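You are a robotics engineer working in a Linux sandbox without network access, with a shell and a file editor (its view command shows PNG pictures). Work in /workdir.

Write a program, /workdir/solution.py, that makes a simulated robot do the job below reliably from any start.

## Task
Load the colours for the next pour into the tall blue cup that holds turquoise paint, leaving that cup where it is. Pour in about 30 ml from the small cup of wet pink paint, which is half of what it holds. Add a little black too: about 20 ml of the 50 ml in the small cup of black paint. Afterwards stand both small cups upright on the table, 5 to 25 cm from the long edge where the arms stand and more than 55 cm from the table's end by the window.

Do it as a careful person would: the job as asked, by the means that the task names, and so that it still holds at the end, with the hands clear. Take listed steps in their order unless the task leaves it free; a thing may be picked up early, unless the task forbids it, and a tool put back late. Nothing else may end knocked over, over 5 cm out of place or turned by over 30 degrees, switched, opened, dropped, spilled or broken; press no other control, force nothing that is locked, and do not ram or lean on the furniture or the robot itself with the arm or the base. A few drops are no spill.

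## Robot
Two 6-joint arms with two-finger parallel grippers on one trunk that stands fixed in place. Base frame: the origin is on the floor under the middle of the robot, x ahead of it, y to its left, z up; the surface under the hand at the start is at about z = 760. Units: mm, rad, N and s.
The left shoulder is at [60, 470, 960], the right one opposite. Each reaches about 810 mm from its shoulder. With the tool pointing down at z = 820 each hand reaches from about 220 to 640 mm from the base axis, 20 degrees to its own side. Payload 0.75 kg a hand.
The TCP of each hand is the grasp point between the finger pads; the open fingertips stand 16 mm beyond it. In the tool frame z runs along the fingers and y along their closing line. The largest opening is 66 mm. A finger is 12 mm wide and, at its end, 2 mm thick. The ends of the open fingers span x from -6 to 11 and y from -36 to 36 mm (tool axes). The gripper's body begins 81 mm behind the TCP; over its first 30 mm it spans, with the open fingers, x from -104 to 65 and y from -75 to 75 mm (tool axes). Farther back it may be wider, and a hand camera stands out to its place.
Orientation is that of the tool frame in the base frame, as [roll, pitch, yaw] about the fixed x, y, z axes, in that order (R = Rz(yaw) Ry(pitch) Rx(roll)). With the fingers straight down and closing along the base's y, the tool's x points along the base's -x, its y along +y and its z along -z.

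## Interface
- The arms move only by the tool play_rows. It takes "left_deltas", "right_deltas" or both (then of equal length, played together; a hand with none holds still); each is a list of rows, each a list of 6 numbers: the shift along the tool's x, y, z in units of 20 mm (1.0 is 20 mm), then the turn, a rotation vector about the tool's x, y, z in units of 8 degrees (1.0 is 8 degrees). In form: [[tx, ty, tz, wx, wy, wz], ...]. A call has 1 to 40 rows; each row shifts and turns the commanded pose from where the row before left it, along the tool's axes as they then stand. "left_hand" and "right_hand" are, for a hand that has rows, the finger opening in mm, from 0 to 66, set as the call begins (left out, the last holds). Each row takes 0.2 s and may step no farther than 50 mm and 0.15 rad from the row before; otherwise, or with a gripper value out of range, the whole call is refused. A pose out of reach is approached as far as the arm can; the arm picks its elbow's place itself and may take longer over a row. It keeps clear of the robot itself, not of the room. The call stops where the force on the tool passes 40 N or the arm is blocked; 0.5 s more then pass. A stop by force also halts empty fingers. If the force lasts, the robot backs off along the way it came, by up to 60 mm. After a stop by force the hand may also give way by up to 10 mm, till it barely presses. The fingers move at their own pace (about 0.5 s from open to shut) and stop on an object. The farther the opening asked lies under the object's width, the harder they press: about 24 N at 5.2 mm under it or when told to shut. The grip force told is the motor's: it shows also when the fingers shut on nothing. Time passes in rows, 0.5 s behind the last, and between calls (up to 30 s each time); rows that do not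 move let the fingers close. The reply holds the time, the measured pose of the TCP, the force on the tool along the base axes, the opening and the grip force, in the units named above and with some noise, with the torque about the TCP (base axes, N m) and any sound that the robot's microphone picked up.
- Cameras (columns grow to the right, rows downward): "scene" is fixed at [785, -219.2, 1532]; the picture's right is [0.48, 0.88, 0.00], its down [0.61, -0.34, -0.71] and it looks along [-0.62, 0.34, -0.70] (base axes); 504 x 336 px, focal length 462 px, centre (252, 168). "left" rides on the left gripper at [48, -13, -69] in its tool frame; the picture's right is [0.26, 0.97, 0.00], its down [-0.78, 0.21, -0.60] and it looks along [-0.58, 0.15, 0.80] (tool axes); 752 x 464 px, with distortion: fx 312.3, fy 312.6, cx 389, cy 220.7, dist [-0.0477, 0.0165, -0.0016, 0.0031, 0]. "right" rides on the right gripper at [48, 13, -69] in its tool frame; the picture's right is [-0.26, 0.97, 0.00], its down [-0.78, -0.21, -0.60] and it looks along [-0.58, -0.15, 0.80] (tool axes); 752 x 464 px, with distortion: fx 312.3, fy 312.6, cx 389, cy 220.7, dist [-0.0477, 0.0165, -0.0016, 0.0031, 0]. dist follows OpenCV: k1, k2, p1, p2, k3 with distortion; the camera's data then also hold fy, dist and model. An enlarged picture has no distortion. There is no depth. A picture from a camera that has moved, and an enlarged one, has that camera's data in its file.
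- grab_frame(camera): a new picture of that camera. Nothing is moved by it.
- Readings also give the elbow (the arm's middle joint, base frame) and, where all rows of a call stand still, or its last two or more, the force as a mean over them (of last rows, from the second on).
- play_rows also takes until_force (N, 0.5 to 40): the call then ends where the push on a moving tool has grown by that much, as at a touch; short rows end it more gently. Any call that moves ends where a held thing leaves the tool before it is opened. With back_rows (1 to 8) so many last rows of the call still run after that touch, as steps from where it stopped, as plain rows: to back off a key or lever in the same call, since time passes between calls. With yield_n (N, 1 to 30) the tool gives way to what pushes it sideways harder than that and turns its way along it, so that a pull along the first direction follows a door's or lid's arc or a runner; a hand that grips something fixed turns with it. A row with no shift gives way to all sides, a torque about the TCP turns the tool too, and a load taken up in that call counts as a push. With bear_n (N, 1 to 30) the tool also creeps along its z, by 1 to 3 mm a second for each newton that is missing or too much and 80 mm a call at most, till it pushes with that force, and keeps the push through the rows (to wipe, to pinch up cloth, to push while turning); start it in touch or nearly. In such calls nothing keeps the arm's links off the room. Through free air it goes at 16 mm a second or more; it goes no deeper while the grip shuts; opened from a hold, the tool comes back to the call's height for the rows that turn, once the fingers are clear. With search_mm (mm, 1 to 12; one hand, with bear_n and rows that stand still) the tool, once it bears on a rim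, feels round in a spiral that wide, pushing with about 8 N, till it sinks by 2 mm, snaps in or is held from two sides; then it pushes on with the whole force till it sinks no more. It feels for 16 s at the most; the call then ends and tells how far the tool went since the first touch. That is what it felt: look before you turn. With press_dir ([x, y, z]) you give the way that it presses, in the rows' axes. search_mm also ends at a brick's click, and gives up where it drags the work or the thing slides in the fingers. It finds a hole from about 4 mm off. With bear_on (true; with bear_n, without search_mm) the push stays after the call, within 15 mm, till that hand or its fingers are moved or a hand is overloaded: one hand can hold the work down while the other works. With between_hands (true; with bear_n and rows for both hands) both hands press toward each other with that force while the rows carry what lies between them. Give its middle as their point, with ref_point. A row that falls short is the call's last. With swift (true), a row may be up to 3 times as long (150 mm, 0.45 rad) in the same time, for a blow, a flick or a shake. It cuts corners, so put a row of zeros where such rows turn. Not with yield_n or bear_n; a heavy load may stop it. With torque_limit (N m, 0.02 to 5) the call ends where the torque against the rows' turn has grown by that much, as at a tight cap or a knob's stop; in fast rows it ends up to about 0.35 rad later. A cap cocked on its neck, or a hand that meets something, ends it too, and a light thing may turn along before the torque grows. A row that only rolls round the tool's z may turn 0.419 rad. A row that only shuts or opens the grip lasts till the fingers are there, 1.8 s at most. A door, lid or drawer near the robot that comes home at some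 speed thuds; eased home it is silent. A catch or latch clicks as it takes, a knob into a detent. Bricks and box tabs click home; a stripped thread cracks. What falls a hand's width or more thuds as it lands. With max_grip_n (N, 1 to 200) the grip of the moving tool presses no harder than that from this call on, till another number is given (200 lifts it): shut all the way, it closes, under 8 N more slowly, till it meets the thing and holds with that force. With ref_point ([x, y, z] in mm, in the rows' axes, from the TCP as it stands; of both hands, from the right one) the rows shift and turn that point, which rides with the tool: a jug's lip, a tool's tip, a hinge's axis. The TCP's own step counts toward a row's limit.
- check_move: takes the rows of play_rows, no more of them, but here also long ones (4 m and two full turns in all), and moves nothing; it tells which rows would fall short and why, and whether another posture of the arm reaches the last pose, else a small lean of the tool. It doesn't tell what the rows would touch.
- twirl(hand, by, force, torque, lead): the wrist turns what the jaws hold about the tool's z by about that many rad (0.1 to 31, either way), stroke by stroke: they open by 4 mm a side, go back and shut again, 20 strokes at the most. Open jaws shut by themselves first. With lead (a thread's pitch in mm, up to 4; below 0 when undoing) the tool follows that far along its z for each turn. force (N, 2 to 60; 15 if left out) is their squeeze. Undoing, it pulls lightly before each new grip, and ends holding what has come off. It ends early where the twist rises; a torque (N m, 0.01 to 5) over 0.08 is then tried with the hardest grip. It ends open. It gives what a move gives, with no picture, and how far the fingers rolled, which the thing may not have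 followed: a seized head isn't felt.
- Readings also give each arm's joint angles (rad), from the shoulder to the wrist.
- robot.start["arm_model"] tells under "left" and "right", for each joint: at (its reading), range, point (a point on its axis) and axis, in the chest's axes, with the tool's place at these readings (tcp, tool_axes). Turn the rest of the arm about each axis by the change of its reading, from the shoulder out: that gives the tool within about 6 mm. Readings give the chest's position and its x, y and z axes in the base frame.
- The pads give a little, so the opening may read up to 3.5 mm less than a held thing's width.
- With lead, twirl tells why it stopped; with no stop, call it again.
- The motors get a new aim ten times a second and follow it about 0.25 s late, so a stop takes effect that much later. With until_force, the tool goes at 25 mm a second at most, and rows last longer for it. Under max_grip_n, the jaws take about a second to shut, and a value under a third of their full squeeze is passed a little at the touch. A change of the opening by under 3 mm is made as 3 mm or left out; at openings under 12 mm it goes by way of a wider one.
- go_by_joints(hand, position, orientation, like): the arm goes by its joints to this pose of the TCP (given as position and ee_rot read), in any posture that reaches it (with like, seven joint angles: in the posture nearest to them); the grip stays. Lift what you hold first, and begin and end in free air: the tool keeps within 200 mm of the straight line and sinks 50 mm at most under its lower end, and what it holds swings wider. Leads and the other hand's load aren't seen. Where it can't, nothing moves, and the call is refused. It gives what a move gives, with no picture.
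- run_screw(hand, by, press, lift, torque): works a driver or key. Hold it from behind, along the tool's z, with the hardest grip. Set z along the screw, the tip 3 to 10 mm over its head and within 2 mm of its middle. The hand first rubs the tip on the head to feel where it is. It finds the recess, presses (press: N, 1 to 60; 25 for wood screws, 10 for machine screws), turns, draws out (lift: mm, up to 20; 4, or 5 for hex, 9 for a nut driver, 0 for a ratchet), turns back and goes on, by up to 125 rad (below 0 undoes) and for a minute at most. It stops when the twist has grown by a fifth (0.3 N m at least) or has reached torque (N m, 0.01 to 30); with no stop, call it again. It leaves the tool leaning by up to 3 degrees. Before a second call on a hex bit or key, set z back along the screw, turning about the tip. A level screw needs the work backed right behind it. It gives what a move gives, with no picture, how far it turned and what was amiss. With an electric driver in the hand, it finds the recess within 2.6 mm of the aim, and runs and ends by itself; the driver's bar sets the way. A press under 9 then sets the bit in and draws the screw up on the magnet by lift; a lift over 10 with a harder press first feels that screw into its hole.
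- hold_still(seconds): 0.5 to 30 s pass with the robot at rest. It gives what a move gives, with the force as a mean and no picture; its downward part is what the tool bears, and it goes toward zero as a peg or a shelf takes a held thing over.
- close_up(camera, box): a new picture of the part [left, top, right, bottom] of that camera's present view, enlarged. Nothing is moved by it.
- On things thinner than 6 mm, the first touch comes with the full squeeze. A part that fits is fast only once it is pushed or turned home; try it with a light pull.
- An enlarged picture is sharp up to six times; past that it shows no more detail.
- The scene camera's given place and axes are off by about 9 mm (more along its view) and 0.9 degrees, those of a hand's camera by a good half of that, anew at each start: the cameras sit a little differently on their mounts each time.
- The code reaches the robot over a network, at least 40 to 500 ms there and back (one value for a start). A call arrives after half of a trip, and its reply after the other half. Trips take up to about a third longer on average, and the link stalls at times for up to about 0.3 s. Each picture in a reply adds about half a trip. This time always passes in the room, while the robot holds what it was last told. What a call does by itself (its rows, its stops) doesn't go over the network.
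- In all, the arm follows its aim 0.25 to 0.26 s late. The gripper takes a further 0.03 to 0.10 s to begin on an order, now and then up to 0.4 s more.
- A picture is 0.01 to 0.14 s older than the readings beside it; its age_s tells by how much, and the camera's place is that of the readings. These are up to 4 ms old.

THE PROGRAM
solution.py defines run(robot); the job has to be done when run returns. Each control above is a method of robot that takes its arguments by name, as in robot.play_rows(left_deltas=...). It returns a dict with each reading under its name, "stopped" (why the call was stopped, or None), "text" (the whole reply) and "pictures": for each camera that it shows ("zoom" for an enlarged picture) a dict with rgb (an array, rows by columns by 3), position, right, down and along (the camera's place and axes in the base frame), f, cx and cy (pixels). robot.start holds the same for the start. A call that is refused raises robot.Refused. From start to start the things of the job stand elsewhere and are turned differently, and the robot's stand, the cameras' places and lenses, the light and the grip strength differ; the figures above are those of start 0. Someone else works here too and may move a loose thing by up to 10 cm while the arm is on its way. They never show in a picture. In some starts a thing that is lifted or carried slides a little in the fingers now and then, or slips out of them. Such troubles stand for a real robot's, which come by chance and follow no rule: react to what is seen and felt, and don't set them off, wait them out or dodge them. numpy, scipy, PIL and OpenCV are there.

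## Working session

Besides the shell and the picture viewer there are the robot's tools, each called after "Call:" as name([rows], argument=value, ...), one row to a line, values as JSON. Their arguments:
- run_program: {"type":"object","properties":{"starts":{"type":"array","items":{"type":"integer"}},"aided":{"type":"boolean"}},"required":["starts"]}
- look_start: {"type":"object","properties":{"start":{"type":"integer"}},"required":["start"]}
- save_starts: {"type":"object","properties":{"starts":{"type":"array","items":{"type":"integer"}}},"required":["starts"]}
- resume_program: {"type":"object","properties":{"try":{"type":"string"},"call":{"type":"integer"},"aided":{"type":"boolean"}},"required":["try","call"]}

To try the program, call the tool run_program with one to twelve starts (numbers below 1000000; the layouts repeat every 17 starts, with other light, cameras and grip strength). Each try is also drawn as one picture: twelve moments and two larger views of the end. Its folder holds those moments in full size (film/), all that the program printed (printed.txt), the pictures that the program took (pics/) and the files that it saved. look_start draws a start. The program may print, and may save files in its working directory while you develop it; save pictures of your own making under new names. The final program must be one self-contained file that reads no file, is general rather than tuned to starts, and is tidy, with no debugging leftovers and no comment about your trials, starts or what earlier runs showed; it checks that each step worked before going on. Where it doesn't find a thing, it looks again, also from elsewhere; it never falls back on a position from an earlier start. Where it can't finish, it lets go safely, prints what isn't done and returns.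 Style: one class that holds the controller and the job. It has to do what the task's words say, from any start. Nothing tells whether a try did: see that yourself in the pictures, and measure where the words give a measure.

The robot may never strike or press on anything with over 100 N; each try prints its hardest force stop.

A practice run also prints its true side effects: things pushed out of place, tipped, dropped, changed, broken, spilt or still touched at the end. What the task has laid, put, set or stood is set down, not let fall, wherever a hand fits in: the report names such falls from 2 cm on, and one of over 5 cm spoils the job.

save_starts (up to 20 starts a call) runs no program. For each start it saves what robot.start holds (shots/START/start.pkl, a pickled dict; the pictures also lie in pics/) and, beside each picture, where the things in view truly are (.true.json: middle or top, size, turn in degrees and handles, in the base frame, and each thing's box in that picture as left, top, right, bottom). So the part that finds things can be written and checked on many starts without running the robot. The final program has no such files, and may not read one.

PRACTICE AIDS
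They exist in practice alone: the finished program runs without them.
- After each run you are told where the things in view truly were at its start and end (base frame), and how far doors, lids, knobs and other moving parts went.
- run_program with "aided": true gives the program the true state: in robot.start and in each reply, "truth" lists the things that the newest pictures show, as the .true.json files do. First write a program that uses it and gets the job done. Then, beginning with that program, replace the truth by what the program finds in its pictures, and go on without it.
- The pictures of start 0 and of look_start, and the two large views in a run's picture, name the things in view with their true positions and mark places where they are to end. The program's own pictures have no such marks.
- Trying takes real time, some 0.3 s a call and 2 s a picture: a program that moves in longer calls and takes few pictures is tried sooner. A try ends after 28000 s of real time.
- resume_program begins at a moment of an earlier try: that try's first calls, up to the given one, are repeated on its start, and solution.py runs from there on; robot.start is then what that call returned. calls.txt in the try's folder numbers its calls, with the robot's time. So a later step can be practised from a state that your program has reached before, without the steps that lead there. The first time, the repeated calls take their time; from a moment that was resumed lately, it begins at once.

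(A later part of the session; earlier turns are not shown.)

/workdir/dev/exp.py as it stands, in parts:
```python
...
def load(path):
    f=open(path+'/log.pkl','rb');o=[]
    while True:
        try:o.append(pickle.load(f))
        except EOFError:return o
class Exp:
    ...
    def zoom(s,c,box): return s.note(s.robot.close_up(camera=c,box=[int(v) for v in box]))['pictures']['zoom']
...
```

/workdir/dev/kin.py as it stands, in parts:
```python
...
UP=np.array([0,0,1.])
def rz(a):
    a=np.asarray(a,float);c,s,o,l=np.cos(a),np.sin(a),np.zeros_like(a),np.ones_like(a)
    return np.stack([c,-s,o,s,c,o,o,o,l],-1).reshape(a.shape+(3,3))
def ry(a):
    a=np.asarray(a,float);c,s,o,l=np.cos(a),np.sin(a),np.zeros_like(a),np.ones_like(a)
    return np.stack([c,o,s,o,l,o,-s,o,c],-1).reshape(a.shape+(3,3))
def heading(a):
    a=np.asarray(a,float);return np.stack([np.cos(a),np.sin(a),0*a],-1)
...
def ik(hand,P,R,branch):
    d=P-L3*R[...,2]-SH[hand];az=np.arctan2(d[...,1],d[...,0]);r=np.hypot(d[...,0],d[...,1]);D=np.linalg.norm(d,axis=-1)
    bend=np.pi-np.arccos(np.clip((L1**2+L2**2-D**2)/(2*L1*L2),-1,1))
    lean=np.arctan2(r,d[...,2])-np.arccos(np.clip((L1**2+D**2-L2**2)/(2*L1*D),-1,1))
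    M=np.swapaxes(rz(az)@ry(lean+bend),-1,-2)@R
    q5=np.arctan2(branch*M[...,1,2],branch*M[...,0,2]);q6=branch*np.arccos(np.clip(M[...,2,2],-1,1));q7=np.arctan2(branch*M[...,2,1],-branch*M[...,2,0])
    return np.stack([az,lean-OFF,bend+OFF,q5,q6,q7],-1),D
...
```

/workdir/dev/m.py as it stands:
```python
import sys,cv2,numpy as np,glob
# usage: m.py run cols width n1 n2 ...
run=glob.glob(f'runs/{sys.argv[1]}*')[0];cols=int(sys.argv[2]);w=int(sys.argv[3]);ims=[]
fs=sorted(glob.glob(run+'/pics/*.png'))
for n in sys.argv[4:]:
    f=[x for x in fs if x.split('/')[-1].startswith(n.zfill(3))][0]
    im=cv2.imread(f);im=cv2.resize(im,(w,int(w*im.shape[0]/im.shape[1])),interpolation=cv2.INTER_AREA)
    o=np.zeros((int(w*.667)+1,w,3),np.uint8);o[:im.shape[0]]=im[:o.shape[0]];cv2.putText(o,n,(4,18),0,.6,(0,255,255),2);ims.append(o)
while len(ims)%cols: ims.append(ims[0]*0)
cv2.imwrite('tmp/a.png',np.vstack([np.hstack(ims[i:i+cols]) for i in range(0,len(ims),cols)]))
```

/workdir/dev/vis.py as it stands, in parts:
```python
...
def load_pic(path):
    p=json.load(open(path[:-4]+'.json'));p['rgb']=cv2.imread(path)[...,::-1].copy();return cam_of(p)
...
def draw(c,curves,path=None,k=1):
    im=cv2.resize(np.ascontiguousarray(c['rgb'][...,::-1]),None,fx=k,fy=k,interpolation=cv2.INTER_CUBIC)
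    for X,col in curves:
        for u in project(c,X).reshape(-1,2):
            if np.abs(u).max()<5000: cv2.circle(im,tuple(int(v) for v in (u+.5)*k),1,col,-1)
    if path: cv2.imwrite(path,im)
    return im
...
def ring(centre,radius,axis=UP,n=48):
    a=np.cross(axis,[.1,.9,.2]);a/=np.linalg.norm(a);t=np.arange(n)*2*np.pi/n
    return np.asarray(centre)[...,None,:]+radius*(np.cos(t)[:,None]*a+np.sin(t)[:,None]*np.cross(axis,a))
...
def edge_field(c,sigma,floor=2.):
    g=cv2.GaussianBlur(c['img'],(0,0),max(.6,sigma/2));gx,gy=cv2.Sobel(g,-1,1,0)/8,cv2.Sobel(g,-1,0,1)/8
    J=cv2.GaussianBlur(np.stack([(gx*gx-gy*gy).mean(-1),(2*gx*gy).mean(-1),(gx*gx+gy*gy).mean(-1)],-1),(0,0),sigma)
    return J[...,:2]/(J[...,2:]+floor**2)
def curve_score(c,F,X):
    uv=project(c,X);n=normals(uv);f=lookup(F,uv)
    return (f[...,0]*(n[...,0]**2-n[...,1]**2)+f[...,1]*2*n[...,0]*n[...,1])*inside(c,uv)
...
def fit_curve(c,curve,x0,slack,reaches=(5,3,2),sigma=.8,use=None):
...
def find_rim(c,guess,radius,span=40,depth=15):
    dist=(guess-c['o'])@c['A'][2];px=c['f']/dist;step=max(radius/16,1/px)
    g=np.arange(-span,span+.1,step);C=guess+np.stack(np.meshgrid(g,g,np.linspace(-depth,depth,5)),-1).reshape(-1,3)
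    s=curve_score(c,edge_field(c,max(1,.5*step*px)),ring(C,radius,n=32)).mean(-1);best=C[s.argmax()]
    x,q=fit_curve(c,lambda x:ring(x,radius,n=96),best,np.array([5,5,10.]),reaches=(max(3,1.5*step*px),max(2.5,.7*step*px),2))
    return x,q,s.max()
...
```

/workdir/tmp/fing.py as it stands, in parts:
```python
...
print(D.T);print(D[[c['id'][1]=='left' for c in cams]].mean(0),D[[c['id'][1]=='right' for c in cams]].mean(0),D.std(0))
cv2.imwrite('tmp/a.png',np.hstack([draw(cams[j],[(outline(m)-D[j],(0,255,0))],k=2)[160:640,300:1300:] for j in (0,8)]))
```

Call:
run_program(starts=[1,3,6,7,9,11,12,13], aided=true)

```text
start 1: the program ran to its end; ended at 1 s after 3 calls; force stops 0; side effects: none; picture: runs/007_start1/film.png
truly, at the start (base frame, mm): used cup with dried pink paint middle [377.0, 145.0, 790.0], turned 150.0 degrees; blue rinsing cup middle [505.0, 43.0, 815.0], turned -48.0 degrees; table front edge top [405.0, 400.0, 760.0], turned -90.0 degrees; small paint cup middle [399.0, -89.0, 788.0], turned 147.0 degrees; black paint bottle nozzle cap middle [674.0, 100.0, 978.0], turned -105.0 degrees
truly, at the end (base frame, mm): used cup with dried pink paint middle [377.0, 145.0, 790.0], turned 150.0 degrees; blue rinsing cup middle [505.0, 43.0, 815.0], turned -48.0 degrees; table front edge top [405.0, 400.0, 760.0], turned -90.0 degrees; small paint cup middle [399.0, -89.0, 788.0], turned 147.0 degrees; black paint bottle nozzle cap middle [674.0, 100.0, 978.0], turned -105.0 degrees

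start 3: the program ran to its end; ended at 1 s after 3 calls; force stops 0; side effects: none; picture: runs/007_start3/film.png
truly, at the start (base frame, mm): used cup with dried pink paint middle [480.0, 265.0, 790.0], turned 0.0 degrees; blue rinsing cup middle [444.0, 142.0, 815.0], turned -54.0 degrees; table front edge top [405.0, 500.0, 760.0], turned -90.0 degrees; small paint cup middle [312.0, -60.0, 788.0], turned 130.0 degrees; black paint bottle nozzle cap middle [609.0, 200.0, 978.0], turned -105.0 degrees; black paint bottle middle [609.0, 200.0, 864.0], turned -105.0 degrees
truly, at the end (base frame, mm): used cup with dried pink paint middle [480.0, 265.0, 790.0], turned 0.0 degrees; blue rinsing cup middle [444.0, 142.0, 815.0], turned -54.0 degrees; table front edge top [405.0, 500.0, 760.0], turned -90.0 degrees; small paint cup middle [312.0, -60.0, 788.0], turned 130.0 degrees; black paint bottle nozzle cap middle [609.0, 200.0, 978.0], turned -105.0 degrees; black paint bottle middle [609.0, 200.0, 864.0], turned -105.0 degrees

start 6: the program ran to its end; ended at 1 s after 3 calls; force stops 0; side effects: none; picture: runs/007_start6/film.png
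truly, at the start (base frame, mm): used cup with dried pink paint middle [473.0, 148.0, 790.0], turned -67.0 degrees; blue rinsing cup middle [532.0, -52.0, 815.0], turned -164.0 degrees; table front edge top [455.0, 350.0, 760.0], turned -90.0 degrees; small paint cup middle [500.0, -189.0, 788.0], turned -162.0 degrees
truly, at the end (base frame, mm): used cup with dried pink paint middle [473.0, 148.0, 790.0], turned -67.0 degrees; blue rinsing cup middle [532.0, -52.0, 815.0], turned -164.0 degrees; table front edge top [455.0, 350.0, 760.0], turned -90.0 degrees; small paint cup middle [500.0, -189.0, 788.0], turned -162.0 degrees

start 7: the program ran to its end; ended at 1 s after 3 calls; force stops 0; side effects: none; picture: runs/007_start7/film.png
truly, at the start (base frame, mm): used cup with dried pink paint middle [425.0, 310.0, 790.0], turned -137.0 degrees; blue rinsing cup middle [500.0, 118.0, 815.0], turned -133.0 degrees; table front edge top [405.0, 500.0, 760.0], turned -90.0 degrees; small paint cup middle [301.0, -34.0, 788.0], turned 169.0 degrees; black paint bottle nozzle cap middle [700.0, 280.0, 978.0], turned -105.0 degrees; black paint bottle middle [700.0, 280.0, 864.0], turned -105.0 degrees
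truly, at the end (base frame, mm): used cup with dried pink paint middle [425.0, 310.0, 790.0], turned -137.0 degrees; blue rinsing cup middle [500.0, 118.0, 815.0], turned -133.0 degrees; table front edge top [405.0, 500.0, 760.0], turned -90.0 degrees; small paint cup middle [301.0, -34.0, 788.0], turned 169.0 degrees; black paint bottle nozzle cap middle [700.0, 280.0, 978.0], turned -105.0 degrees; black paint bottle middle [700.0, 280.0, 864.0], turned -105.0 degrees

start 9: the program ran to its end; ended at 1 s after 3 calls; force stops 0; side effects: none; picture: runs/007_start9/film.png
truly, at the start (base frame, mm): used cup with dried pink paint middle [528.0, 178.0, 790.0], turned -95.0 degrees; blue rinsing cup middle [487.0, 65.0, 815.0], turned 150.0 degrees; table front edge top [405.0, 400.0, 760.0], turned -90.0 degrees; small paint cup middle [325.0, -79.0, 788.0], turned 6.0 degrees; black paint bottle nozzle cap middle [648.0, 100.0, 978.0], turned -105.0 degrees
truly, at the end (base frame, mm): used cup with dried pink paint middle [528.0, 178.0, 790.0], turned -95.0 degrees; blue rinsing cup middle [487.0, 65.0, 815.0], turned 150.0 degrees; table front edge top [405.0, 400.0, 760.0], turned -90.0 degrees; small paint cup middle [325.0, -79.0, 788.0], turned 6.0 degrees; black paint bottle nozzle cap middle [648.0, 100.0, 978.0], turned -105.0 degrees

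start 11: the program ran to its end; ended at 0 s after 3 calls; force stops 0; side effects: none; picture: runs/007_start11/film.png
truly, at the start (base frame, mm): used cup with dried pink paint middle [453.0, 290.0, 790.0], turned 85.0 degrees; blue rinsing cup middle [340.0, 165.0, 815.0], turned 66.0 degrees; table front edge top [355.0, 550.0, 760.0], turned -90.0 degrees; small paint cup middle [307.0, -33.0, 788.0], turned -123.0 degrees; black paint bottle nozzle cap middle [581.0, 250.0, 978.0], turned -105.0 degrees; black paint bottle middle [581.0, 250.0, 864.0], turned -105.0 degrees; white mixing cup middle [600.0, 90.0, 808.0], turned -90.0 degrees; wooden stir stick middle [580.0, -20.0, 761.0], turned -8.0 degrees; wooden stir stick middle [590.0, -60.0, 761.0], turned 5.0 degrees
truly, at the end (base frame, mm): used cup with dried pink paint middle [453.0, 290.0, 790.0], turned 85.0 degrees; blue rinsing cup middle [340.0, 165.0, 815.0], turned 66.0 degrees; table front edge top [355.0, 550.0, 760.0], turned -90.0 degrees; small paint cup middle [307.0, -33.0, 788.0], turned -123.0 degrees; black paint bottle nozzle cap middle [581.0, 250.0, 978.0], turned -105.0 degrees; black paint bottle middle [581.0, 250.0, 864.0], turned -105.0 degrees; white mixing cup middle [600.0, 90.0, 808.0], turned -90.0 degrees; wooden stir stick middle [580.0, -20.0, 761.0], turned -8.0 degrees; wooden stir stick middle [590.0, -60.0, 761.0], turned 5.0 degrees

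start 12: the program ran to its end; ended at 0 s after 3 calls; force stops 0; side effects: none; picture: runs/007_start12/film.png
truly, at the start (base frame, mm): used cup with dried pink paint middle [399.0, 149.0, 790.0], turned 48.0 degrees; blue rinsing cup middle [422.0, 10.0, 815.0], turned 134.0 degrees; table front edge top [455.0, 400.0, 760.0], turned -90.0 degrees; small paint cup middle [359.0, -113.0, 788.0], turned -151.0 degrees; black paint bottle nozzle cap middle [655.0, 100.0, 978.0], turned -105.0 degrees; black paint bottle middle [655.0, 100.0, 864.0], turned -105.0 degrees
truly, at the end (base frame, mm): used cup with dried pink paint middle [399.0, 149.0, 790.0], turned 48.0 degrees; blue rinsing cup middle [422.0, 10.0, 815.0], turned 134.0 degrees; table front edge top [455.0, 400.0, 760.0], turned -90.0 degrees; small paint cup middle [359.0, -113.0, 788.0], turned -151.0 degrees; black paint bottle nozzle cap middle [655.0, 100.0, 978.0], turned -105.0 degrees; black paint bottle middle [655.0, 100.0, 864.0], turned -105.0 degrees

start 13: the program ran to its end; ended at 1 s after 3 calls; force stops 0; side effects: none; picture: runs/007_start13/film.png
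truly, at the start (base frame, mm): used cup with dried pink paint middle [439.0, 157.0, 790.0], turned -42.0 degrees; blue rinsing cup middle [481.0, 31.0, 815.0], turned -19.0 degrees; table front edge top [355.0, 450.0, 760.0], turned -90.0 degrees; small paint cup middle [403.0, -89.0, 788.0], turned 140.0 degrees; black paint bottle nozzle cap middle [693.0, 150.0, 978.0], turned -105.0 degrees; white mixing cup middle [600.0, -10.0, 808.0], turned -90.0 degrees; wooden stir stick middle [580.0, -120.0, 761.0], turned -8.0 degrees
truly, at the end (base frame, mm): used cup with dried pink paint middle [439.0, 157.0, 790.0], turned -42.0 degrees; blue rinsing cup middle [481.0, 31.0, 815.0], turned -19.0 degrees; table front edge top [355.0, 450.0, 760.0], turned -90.0 degrees; small paint cup middle [403.0, -89.0, 788.0], turned 140.0 degrees; black paint bottle nozzle cap middle [693.0, 150.0, 978.0], turned -105.0 degrees; white mixing cup middle [600.0, -10.0, 808.0], turned -90.0 degrees; wooden stir stick middle [580.0, -120.0, 761.0], turned -8.0 degrees
```

```bash
cd /workdir; cat > tmp/geo.py <<'E'
import sys;sys.path.insert(0,'dev')
from vis import *
from exp import load
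np.set_printoptions(precision=2,suppress=True,linewidth=200)
N=['used cup with dried pink paint','small paint cup','blue rinsing cup'];H=[60.5,55.5,110];RT=[30.3,27.8,43.3];rows=[]
for k in range(3):
  out=[];ims=[]
  for run in sorted(glob.glob('runs/007*')):
    T={t['name']:t for t in load(run)[0][3]['truth']}
    c=load_pic(sorted(glob.glob(run+'/pics/*zoom.png'))[k]);g=np.array(T[N[k]]['centre']);g[2]=760+H[k]
    x,q,s=find_rim(c,g,RT[k]);d0=np.linalg.norm(g-c['o']);d=np.linalg.norm(x-c['o']);r=RT[k]*d0/d;x=c['o']+(x-c['o'])*d0/d
    v=(c['o']-x)*[1,1,0];v/=np.linalg.norm(v);F=edge_field(c,1)
    # silhouette tangents -> slope ; bottom arc -> height
    best=(-9,);a0=np.arctan2(v[1],v[0])
    for rb in np.arange(.6,.9,.004)*r:
      for h in np.arange(-3,3.1,.25)+H[k]:
        X=ring(x-UP*h,rb,n=64);m=(X-(x-UP*h))@v>0
        s=curve_score(c,F,X)[m].mean()
        if s>best[0]: best=(s,rb,h)
    _,rb,h=best
    sc=[]
    ds=np.arange(8,H[k]-8,.1)
    for dd in ds:
        X=ring(x-UP*dd,r-.3-(r-rb)*dd/h,n=64);t=(x[2]-X[:,2])/(c['o'][2]-X[:,2]);Y=X+(c['o']-X)*t[:,None];m=np.linalg.norm((Y-x)[:,:2],axis=1)<r-1.5
        sc.append(curve_score(c,F,X)[m].sum()/(m.sum()+6))
    dd=ds[np.argmax(sc)];lev=h-dd-1;r0=rb-.6;r1=r0+(r-rb)*lev/h
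    out.append([r,rb,h,dd,np.pi*lev*(r0*r0+r0*r1+r1*r1)/3000])
    ims.append(cv2.resize(draw(c,[(ring(x,r),(0,255,0)),(ring(x-UP*h,rb),(0,255,255)),(ring(x-UP*dd,r-.3-(r-rb)*dd/h),(255,255,0))])[:,84:420],(220,220),interpolation=cv2.INTER_AREA))
  print(N[k]);print(np.array(out).T,np.median(out,0));rows.append(np.hstack(ims))
cv2.imwrite('tmp/a.png',np.vstack(rows))
E
python3 tmp/geo.py
```

```text
used cup with dried pink paint
[[30.94 31.42 30.9  31.12 31.76 30.6  30.77 31.56]
 [20.55 22.25 20.77 21.53 22.11 21.18 20.93 21.71]
 [57.5  59.25 57.5  59.   58.5  58.5  60.   60.  ]
 [22.3  24.2  23.4  24.5  26.2  24.   23.8  24.7 ]
 [57.37 63.34 55.71 59.14 57.27 57.27 59.9  61.99]] [31.03 21.35 58.75 24.1  58.26]
small paint cup
[[28.24 28.29 27.35 28.11 28.21 28.03 28.13 28.12]
 [19.76 20.03 19.47 19.68 19.07 18.83 19.24 20.36]
 [55.   54.25 52.75 52.75 58.25 54.5  54.25 53.25]
 [29.3  20.   21.5  19.2  19.5  20.6  19.1  19.7 ]
 [34.53 50.6  42.59 48.28 54.81 45.88 49.58 50.27]] [28.12 19.57 54.25 19.85 48.93]
blue rinsing cup
[[ 43.9   44.42  43.21  44.04  44.63  43.05  43.63  44.33]
 [ 31.96  31.45  29.38  32.06  31.77  30.65  31.41  31.56]
 [107.75 110.75 107.25 113.   107.   107.   108.5  110.25]
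 [ 51.2   53.8   53.9   56.1   54.2   59.    54.    55.1 ]
 [207.5  205.31 170.71 208.61 191.81 158.98 192.81 198.37]] [ 43.97  31.51 108.12  54.1  195.59]
```

View /workdir/tmp/a.png

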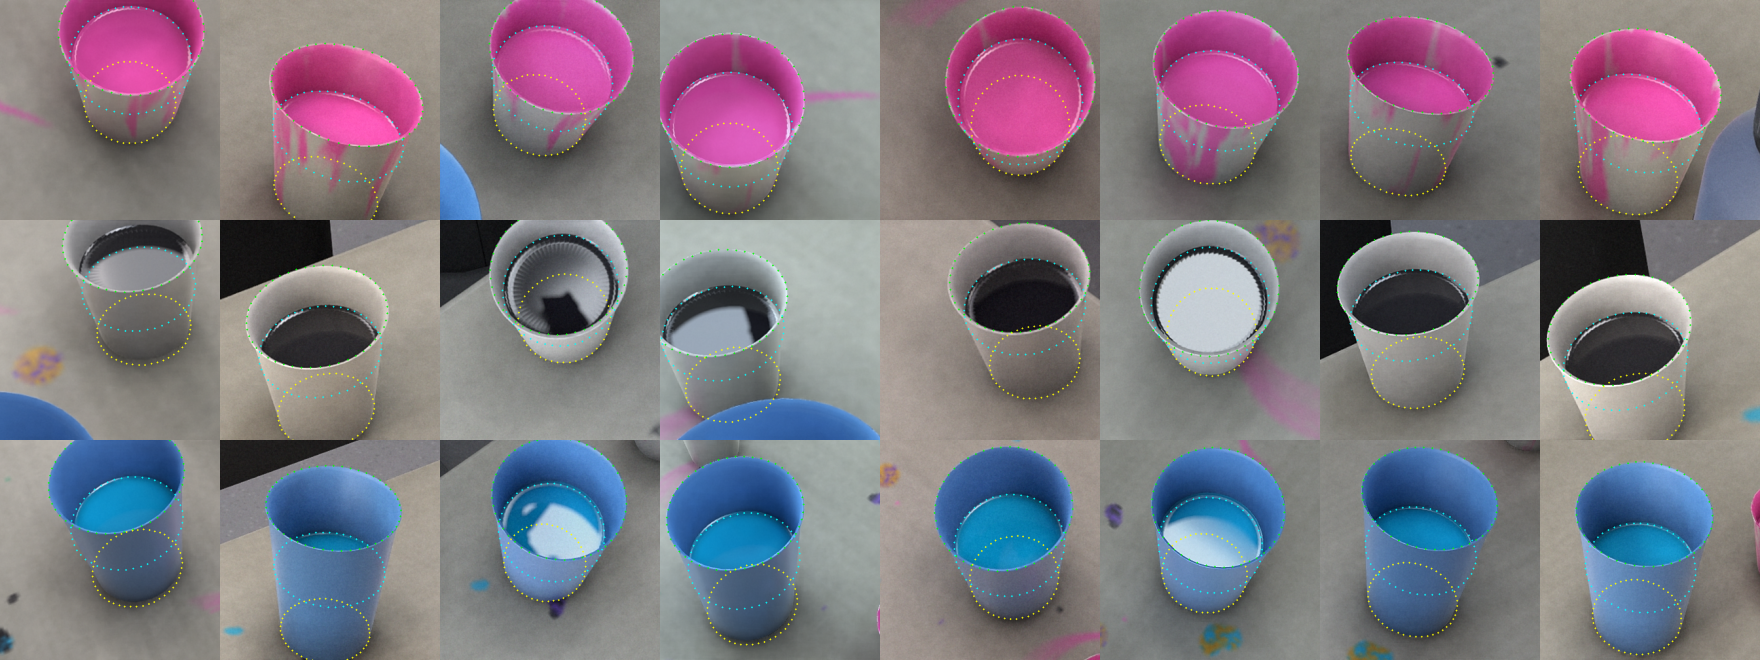

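```bash
cd /workdir; cat > tmp/fr.py <<'E'
import sys;sys.path.insert(0,'dev')
from exp import *
np.set_printoptions(precision=0,suppress=True,linewidth=200)
for run in ('004','006'):
    L=load(f'runs/{run}_start0');h='left';last=None
    for n,name,kw,d in L:
        if name=='go_by_joints' and kw['hand']==h: p,r=np.array(kw['position']),Rot.from_euler('xyz',kw['orientation']).as_matrix()
        elif name=='play_rows':
            for row in kw[h+'_deltas']:
                p=p+r@np.array(row[:3])*20;r=r@Rot.from_rotvec(np.radians(np.array(row[3:])*8)).as_matrix()
        else: continue
        qc=ik(h,p,r,1)[0];qm=np.array(d[h+'_joint angles'])[[0,1,3,4,5,6]]*[-1,1,1,-1,1,-1]
        if last is not None: print(n,'move',''.join(f'{v:7.0f}' for v in (qm-last)*1000),' | meas-cmd',''.join(f'{v:6.0f}' for v in (qm-qc)*1000),'| q2,q4',qm[1],qm[2])
        last=qm
E
python3 tmp/fr.py; python3 dev/m.py 006 3 560 66 70 71
```

```text
6 move     -89     87    274    157   -224   -369  | meas-cmd      1    -1    -2    -9     4    -1 | q2,q4 -0.335 2.457
8 move    -110    263    166    285   -178   -534  | meas-cmd      5     1     4     4    -4    -7 | q2,q4 -0.072 2.623
12 move      -2      6      0      0      0      0  | meas-cmd      5     1    11     6    -6    -7 | q2,q4 -0.066 2.623
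13 move       0      5     -5     -6      0      4  | meas-cmd      8     1    12     2    -8    -4 | q2,q4 -0.061 2.618
14 move       0      2     -5     -5      0      7  | meas-cmd     10    -2    14    -0    -9     2 | q2,q4 -0.059 2.613
15 move      -5      7     -7     -3      4      2  | meas-cmd      7    -1    14    -1    -7     3 | q2,q4 -0.052 2.606
16 move       0      0     -2      0      0      0  | meas-cmd      5     5     5    -3    -5     4 | q2,q4 -0.052 2.604
17 move       0      0      0      0      0      0  | meas-cmd      3    10    -2    -6    -4     5 | q2,q4 -0.052 2.604
18 move       0      0      7      0      0      0  | meas-cmd      0    15    -1    -8    -2     6 | q2,q4 -0.052 2.611
19 move       3     -2      7      5      0      0  | meas-cmd      1    19    -1    -5    -0     6 | q2,q4 -0.054 2.618
20 move       2     -4      3      2     -2      0  | meas-cmd      1    20    -5    -6    -1     7 | q2,q4 -0.058 2.621
21 move       0     -3      9      5     -2     -4  | meas-cmd     -2    23    -2    -3    -1     4 | q2,q4 -0.061 2.63
3 move      64    154    242    -34   -288    307  | meas-cmd     -5    -6     6     1    -1     0 | q2,q4 0.002 2.197
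6 move      49    190     27    -36   -138    181  | meas-cmd     -0     3     0     1    -0     3 | q2,q4 0.192 2.224
8 move     -31    169     24   -103   -152    142  | meas-cmd     -1    -1    -1     2     1    -3 | q2,q4 0.361 2.248
10 move     -67     26     19    -68    -54     19  | meas-cmd      2     2    -1     1    -1     0 | q2,q4 0.387 2.267
13 move      -1      0      2     -2     -2     -2  | meas-cmd      1     2     1    -1    -3    -2 | q2,q4 0.387 2.269
15 move       1   -397   -110    201    381   -431  | meas-cmd      2    23    28    -3   -12    12 | q2,q4 -0.01 2.159
17 move    -473    541   -733    -46   -159   -459  | meas-cmd      2     8    14     0    -4     7 | q2,q4 0.531 1.426
20 move    -103    -41     26    363   -161   -168  | meas-cmd      3    29     8    -7    -7    12 | q2,q4 0.49 1.452
23 move    -101    -15     30    337    -80   -211  | meas-cmd     -0    36    10    -2   -10     4 | q2,q4 0.475 1.482
26 move     -45     -2     14    164    -14   -113  | meas-cmd      4    35    13    -6    -9     3 | q2,q4 0.473 1.496
31 move     -40     -2      1    140      5    -94  | meas-cmd      7    30     8   -11    -9     7 | q2,q4 0.471 1.497
36 move     -34     -2      2    106     11    -74  | meas-cmd      1    25    10     0   -12    -4 | q2,q4 0.469 1.499
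41 move     -27      0      4     95     21    -64  | meas-cmd      3    20    13     4    -9    -7 | q2,q4 0.469 1.503
46 move     -30     -1      1     85     26    -54  | meas-cmd      1    11    15     1    -6    -4 | q2,q4 0.468 1.504
51 move     105      3     -1   -344    -63    230  | meas-cmd     -1    31    15     2    -7    -3 | q2,q4 0.471 1.503
56 move     164      0    -44   -570    100    365  | meas-cmd     -5    10    15     6    -1    -3 | q2,q4 0.471 1.459
59 move     104     65    -37   -369    155    176  | meas-cmd     -5    13    10     7    -4    -0 | q2,q4 0.536 1.422
```

View /workdir/tmp/a.png

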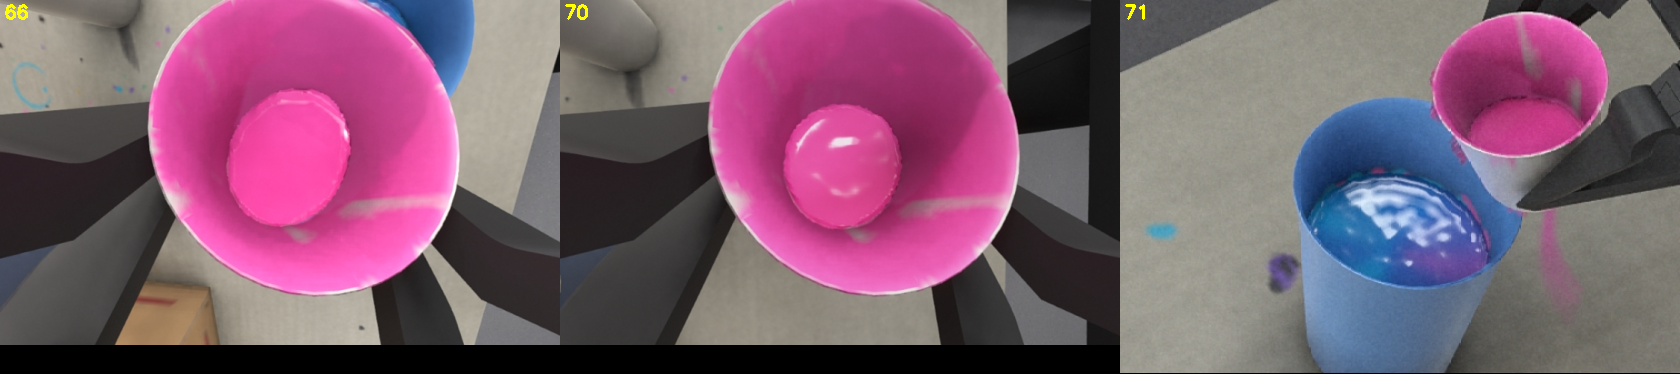

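```bash
cd /workdir; cat >> dev/vis.py <<'E'
CUPS={'pink':(31.,21.,60.),'black':(28.,19.,55.),'blue':(44.,31.,110.)};WALL=.6
def bore(k,d):
    t,f,h=CUPS[k];return t-WALL-(t-f)*d/h
def volume(k,d):
    h=CUPS[k][2]-1;a,b=bore(k,d),bore(k,h);return np.pi*(h-d)*(a*a+a*b+b*b)/3000
def keeps(k,th):
    h=CUPS[k][2]-1;d=(np.arange(100)+.5)*h/100;r=bore(k,d);u=np.clip((bore(k,0)-d/np.tan(th))/r,-1,1)
    return (r*r*(np.arccos(u)-u*np.sqrt(1-u*u))).mean()*h/1000
def lean(a,t):
    v=a+np.stack([t[...,0],t[...,1],0*t[...,0]],-1);return v/np.linalg.norm(v,axis=-1,keepdims=True)
def shore(k,c,ax,d,up,n=64):
    e=np.cross(ax,[.1,.9,.2]);e/=np.linalg.norm(e,axis=-1,keepdims=True);t=np.arange(n)*2*np.pi/n
    u=np.cos(t)[:,None]*e[...,None,:]+np.sin(t)[:,None]*np.cross(ax,e)[...,None,:]
    top,f,h=CUPS[k];s=(top-f)/h;d=np.asarray(d)[...,None];g=(u*up[...,None,:]).sum(-1)/(ax*up).sum(-1)[...,None]
    dd=(d+g*bore(k,0))/(1+g*s)
    return c-ax[...,None,:]*dd[...,None]+u*bore(k,dd)[...,None]
def read_cup(cam,k,c0,ax0,up,drange,free=.12):
    top=CUPS[k][0]-WALL/2
    c,q,s=find_rim(cam,c0,top,8,6);F=edge_field(cam,1.5,1.)
    ax=ax0
    for it in range(2):
        x,q=fit_curve(cam,lambda x:ring(x[:3],top,lean(ax,x[3:]),128),np.r_[c,0,0],np.array([5,5,5,.02,.02]) if it else np.array([5,5,5,.2,.2]),reaches=(8,5,3),sigma=1.5);c=x[:3]
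        if it==0: rimax=lean(ax,x[3:])
        g=np.arange(-free,free+.001,.02);G=np.stack(np.meshgrid(g,g,np.arange(*drange,.5)),-1).reshape(-1,3)
        if it==0:
            A=lean(rimax,G[:,:2]);S=curve_score(cam,F,shore(k,c,A,G[:,2],np.broadcast_to(up,A.shape),48)).mean(-1);j=S.argmax();ax,d=A[j],G[j,2]
            prof=S.reshape(-1,len(np.arange(*drange,.5))).max(0)
        y,ql=fit_curve(cam,lambda y:shore(k,c,lean(ax,y[:2]),y[2],up,128),np.r_[0,0,d],np.array([.1,.1,3]),reaches=(3,2),sigma=1.);ax,d=lean(ax,y[:2]),y[2]
    return c,ax,d,q,ql,rimax,prof
E
cat > tmp/t2.py <<'E'
import sys;sys.path.insert(0,'dev')
from vis import *
from exp import load
np.set_printoptions(precision=2,suppress=True,linewidth=200)
print([(t,round(keeps('pink',np.radians(t)),1),round(keeps('black',np.radians(t)),1)) for t in range(35,80,5)])
ims=[]
for n,ex in (('013',0),('016',0),('019',0),('021',0),('070',1),('066',1)):
    c=load_pic(f'runs/006_start0/pics/{n}_left.png');g=c['o']+49*c['A'][2]-9*c['A'][1]+1*c['A'][0];up=UP;ax0=UP
    if ex: ax0=lean(UP,.27*heading(np.radians(-100))[:2]);g=g-5*c['A'][1]+2*c['A'][2]
    if n=='066': Rr=rz(np.radians(-130))@ry(np.radians(20))@rz(np.radians(130));ax0=Rr@ax0
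    x,ax,d,q,ql,ra,prof=read_cup(c,'pink',g,ax0,up,(18,52))
    print(n,c['A']@(x-c['o']),'ax',np.degrees(ax[:2]),'rimax',np.degrees(ra[:2]),'d',round(d,2),'V',round(volume('pink',d),1),round(q,2),round(ql,2));print('   ',(prof[::2]*100).astype(int))
    ims.append(draw(c,[(ring(x,30.7,ax),(0,255,0)),(shore('pink',x,ax,d,up,32),(255,255,0))])[:420,180:680])
cv2.imwrite('tmp/a.png',np.hstack([ims[0],ims[3],ims[4]]))
E
python3 tmp/t2.py
```

```text
[(35, np.float64(69.5), np.float64(52.3)), (40, np.float64(61.1), np.float64(46.0)), (45, np.float64(51.9), np.float64(39.3)), (50, np.float64(41.8), np.float64(31.8)), (55, np.float64(31.6), np.float64(24.2)), (60, np.float64(22.5), np.float64(17.2)), (65, np.float64(14.6), np.float64(11.2)), (70, np.float64(8.1), np.float64(6.3)), (75, np.float64(3.1), np.float64(2.4))]
013 [ 5.96 -5.32 46.86] ax [3.36 2.9 ] rimax [0.64 0.99] d 24.96 V 58.9 0.75 0.75
    [19 30 40 51 62 92 97 95 95 93 92 91 85 72 62 56 50 46 46 47 47 46 44 43 42 40 39 37 36 35 34 31 29 25]
016 [ 6.63 -3.69 47.02] ax [-0.51 10.83] rimax [-3.54  6.07] d 26.39 V 55.8 0.81 0.79
    [33 38 43 48 61 78 92 96 96 95 94 93 91 79 71 62 54 50 49 48 47 47 44 43 39 38 36 33 32 32 32 31 30 28]
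019 [ 6.92 -3.74 46.95] ax [ 1.22 11.13] rimax [-3.15  6.57] d 26.35 V 55.9 0.78 0.76
    [34 39 45 52 62 79 89 95 96 96 93 93 90 79 70 62 57 51 46 45 44 42 37 33 32 30 30 31 28 27 27 27 27 26]
021 [ 6.51 -3.85 47.05] ax [-0.25  7.26] rimax [-2.44  4.84] d 25.29 V 58.1 0.7 0.85
    [33 40 47 54 67 82 93 95 91 85 75 68 66 59 59 51 49 45 41 38 38 38 38 38 36 34 32 30 30 30 29 29 31 32]
070 [ 6.76 -8.54 44.29] ax [ -0.61 -11.67] rimax [ -3.96 -16.09] d 45.14 V 20.6 0.71 0.79
    [31 33 34 35 34 38 38 38 38 38 37 36 36 37 35 35 38 41 41 43 46 49 54 59 62 69 80 84 86 84 81 74 69 63]
066 [-2.06 -6.4  55.1 ] ax [ -6.88 -23.57] rimax [-14.4  -14.51] d 31.22 V 45.8 0.09 0.47
    [35 36 37 38 40 40 43 46 47 50 54 56 55 55 52 49 43 39 35 33 31 27 25 26 26 29 32 33 32 32 33 33 32 30]
```

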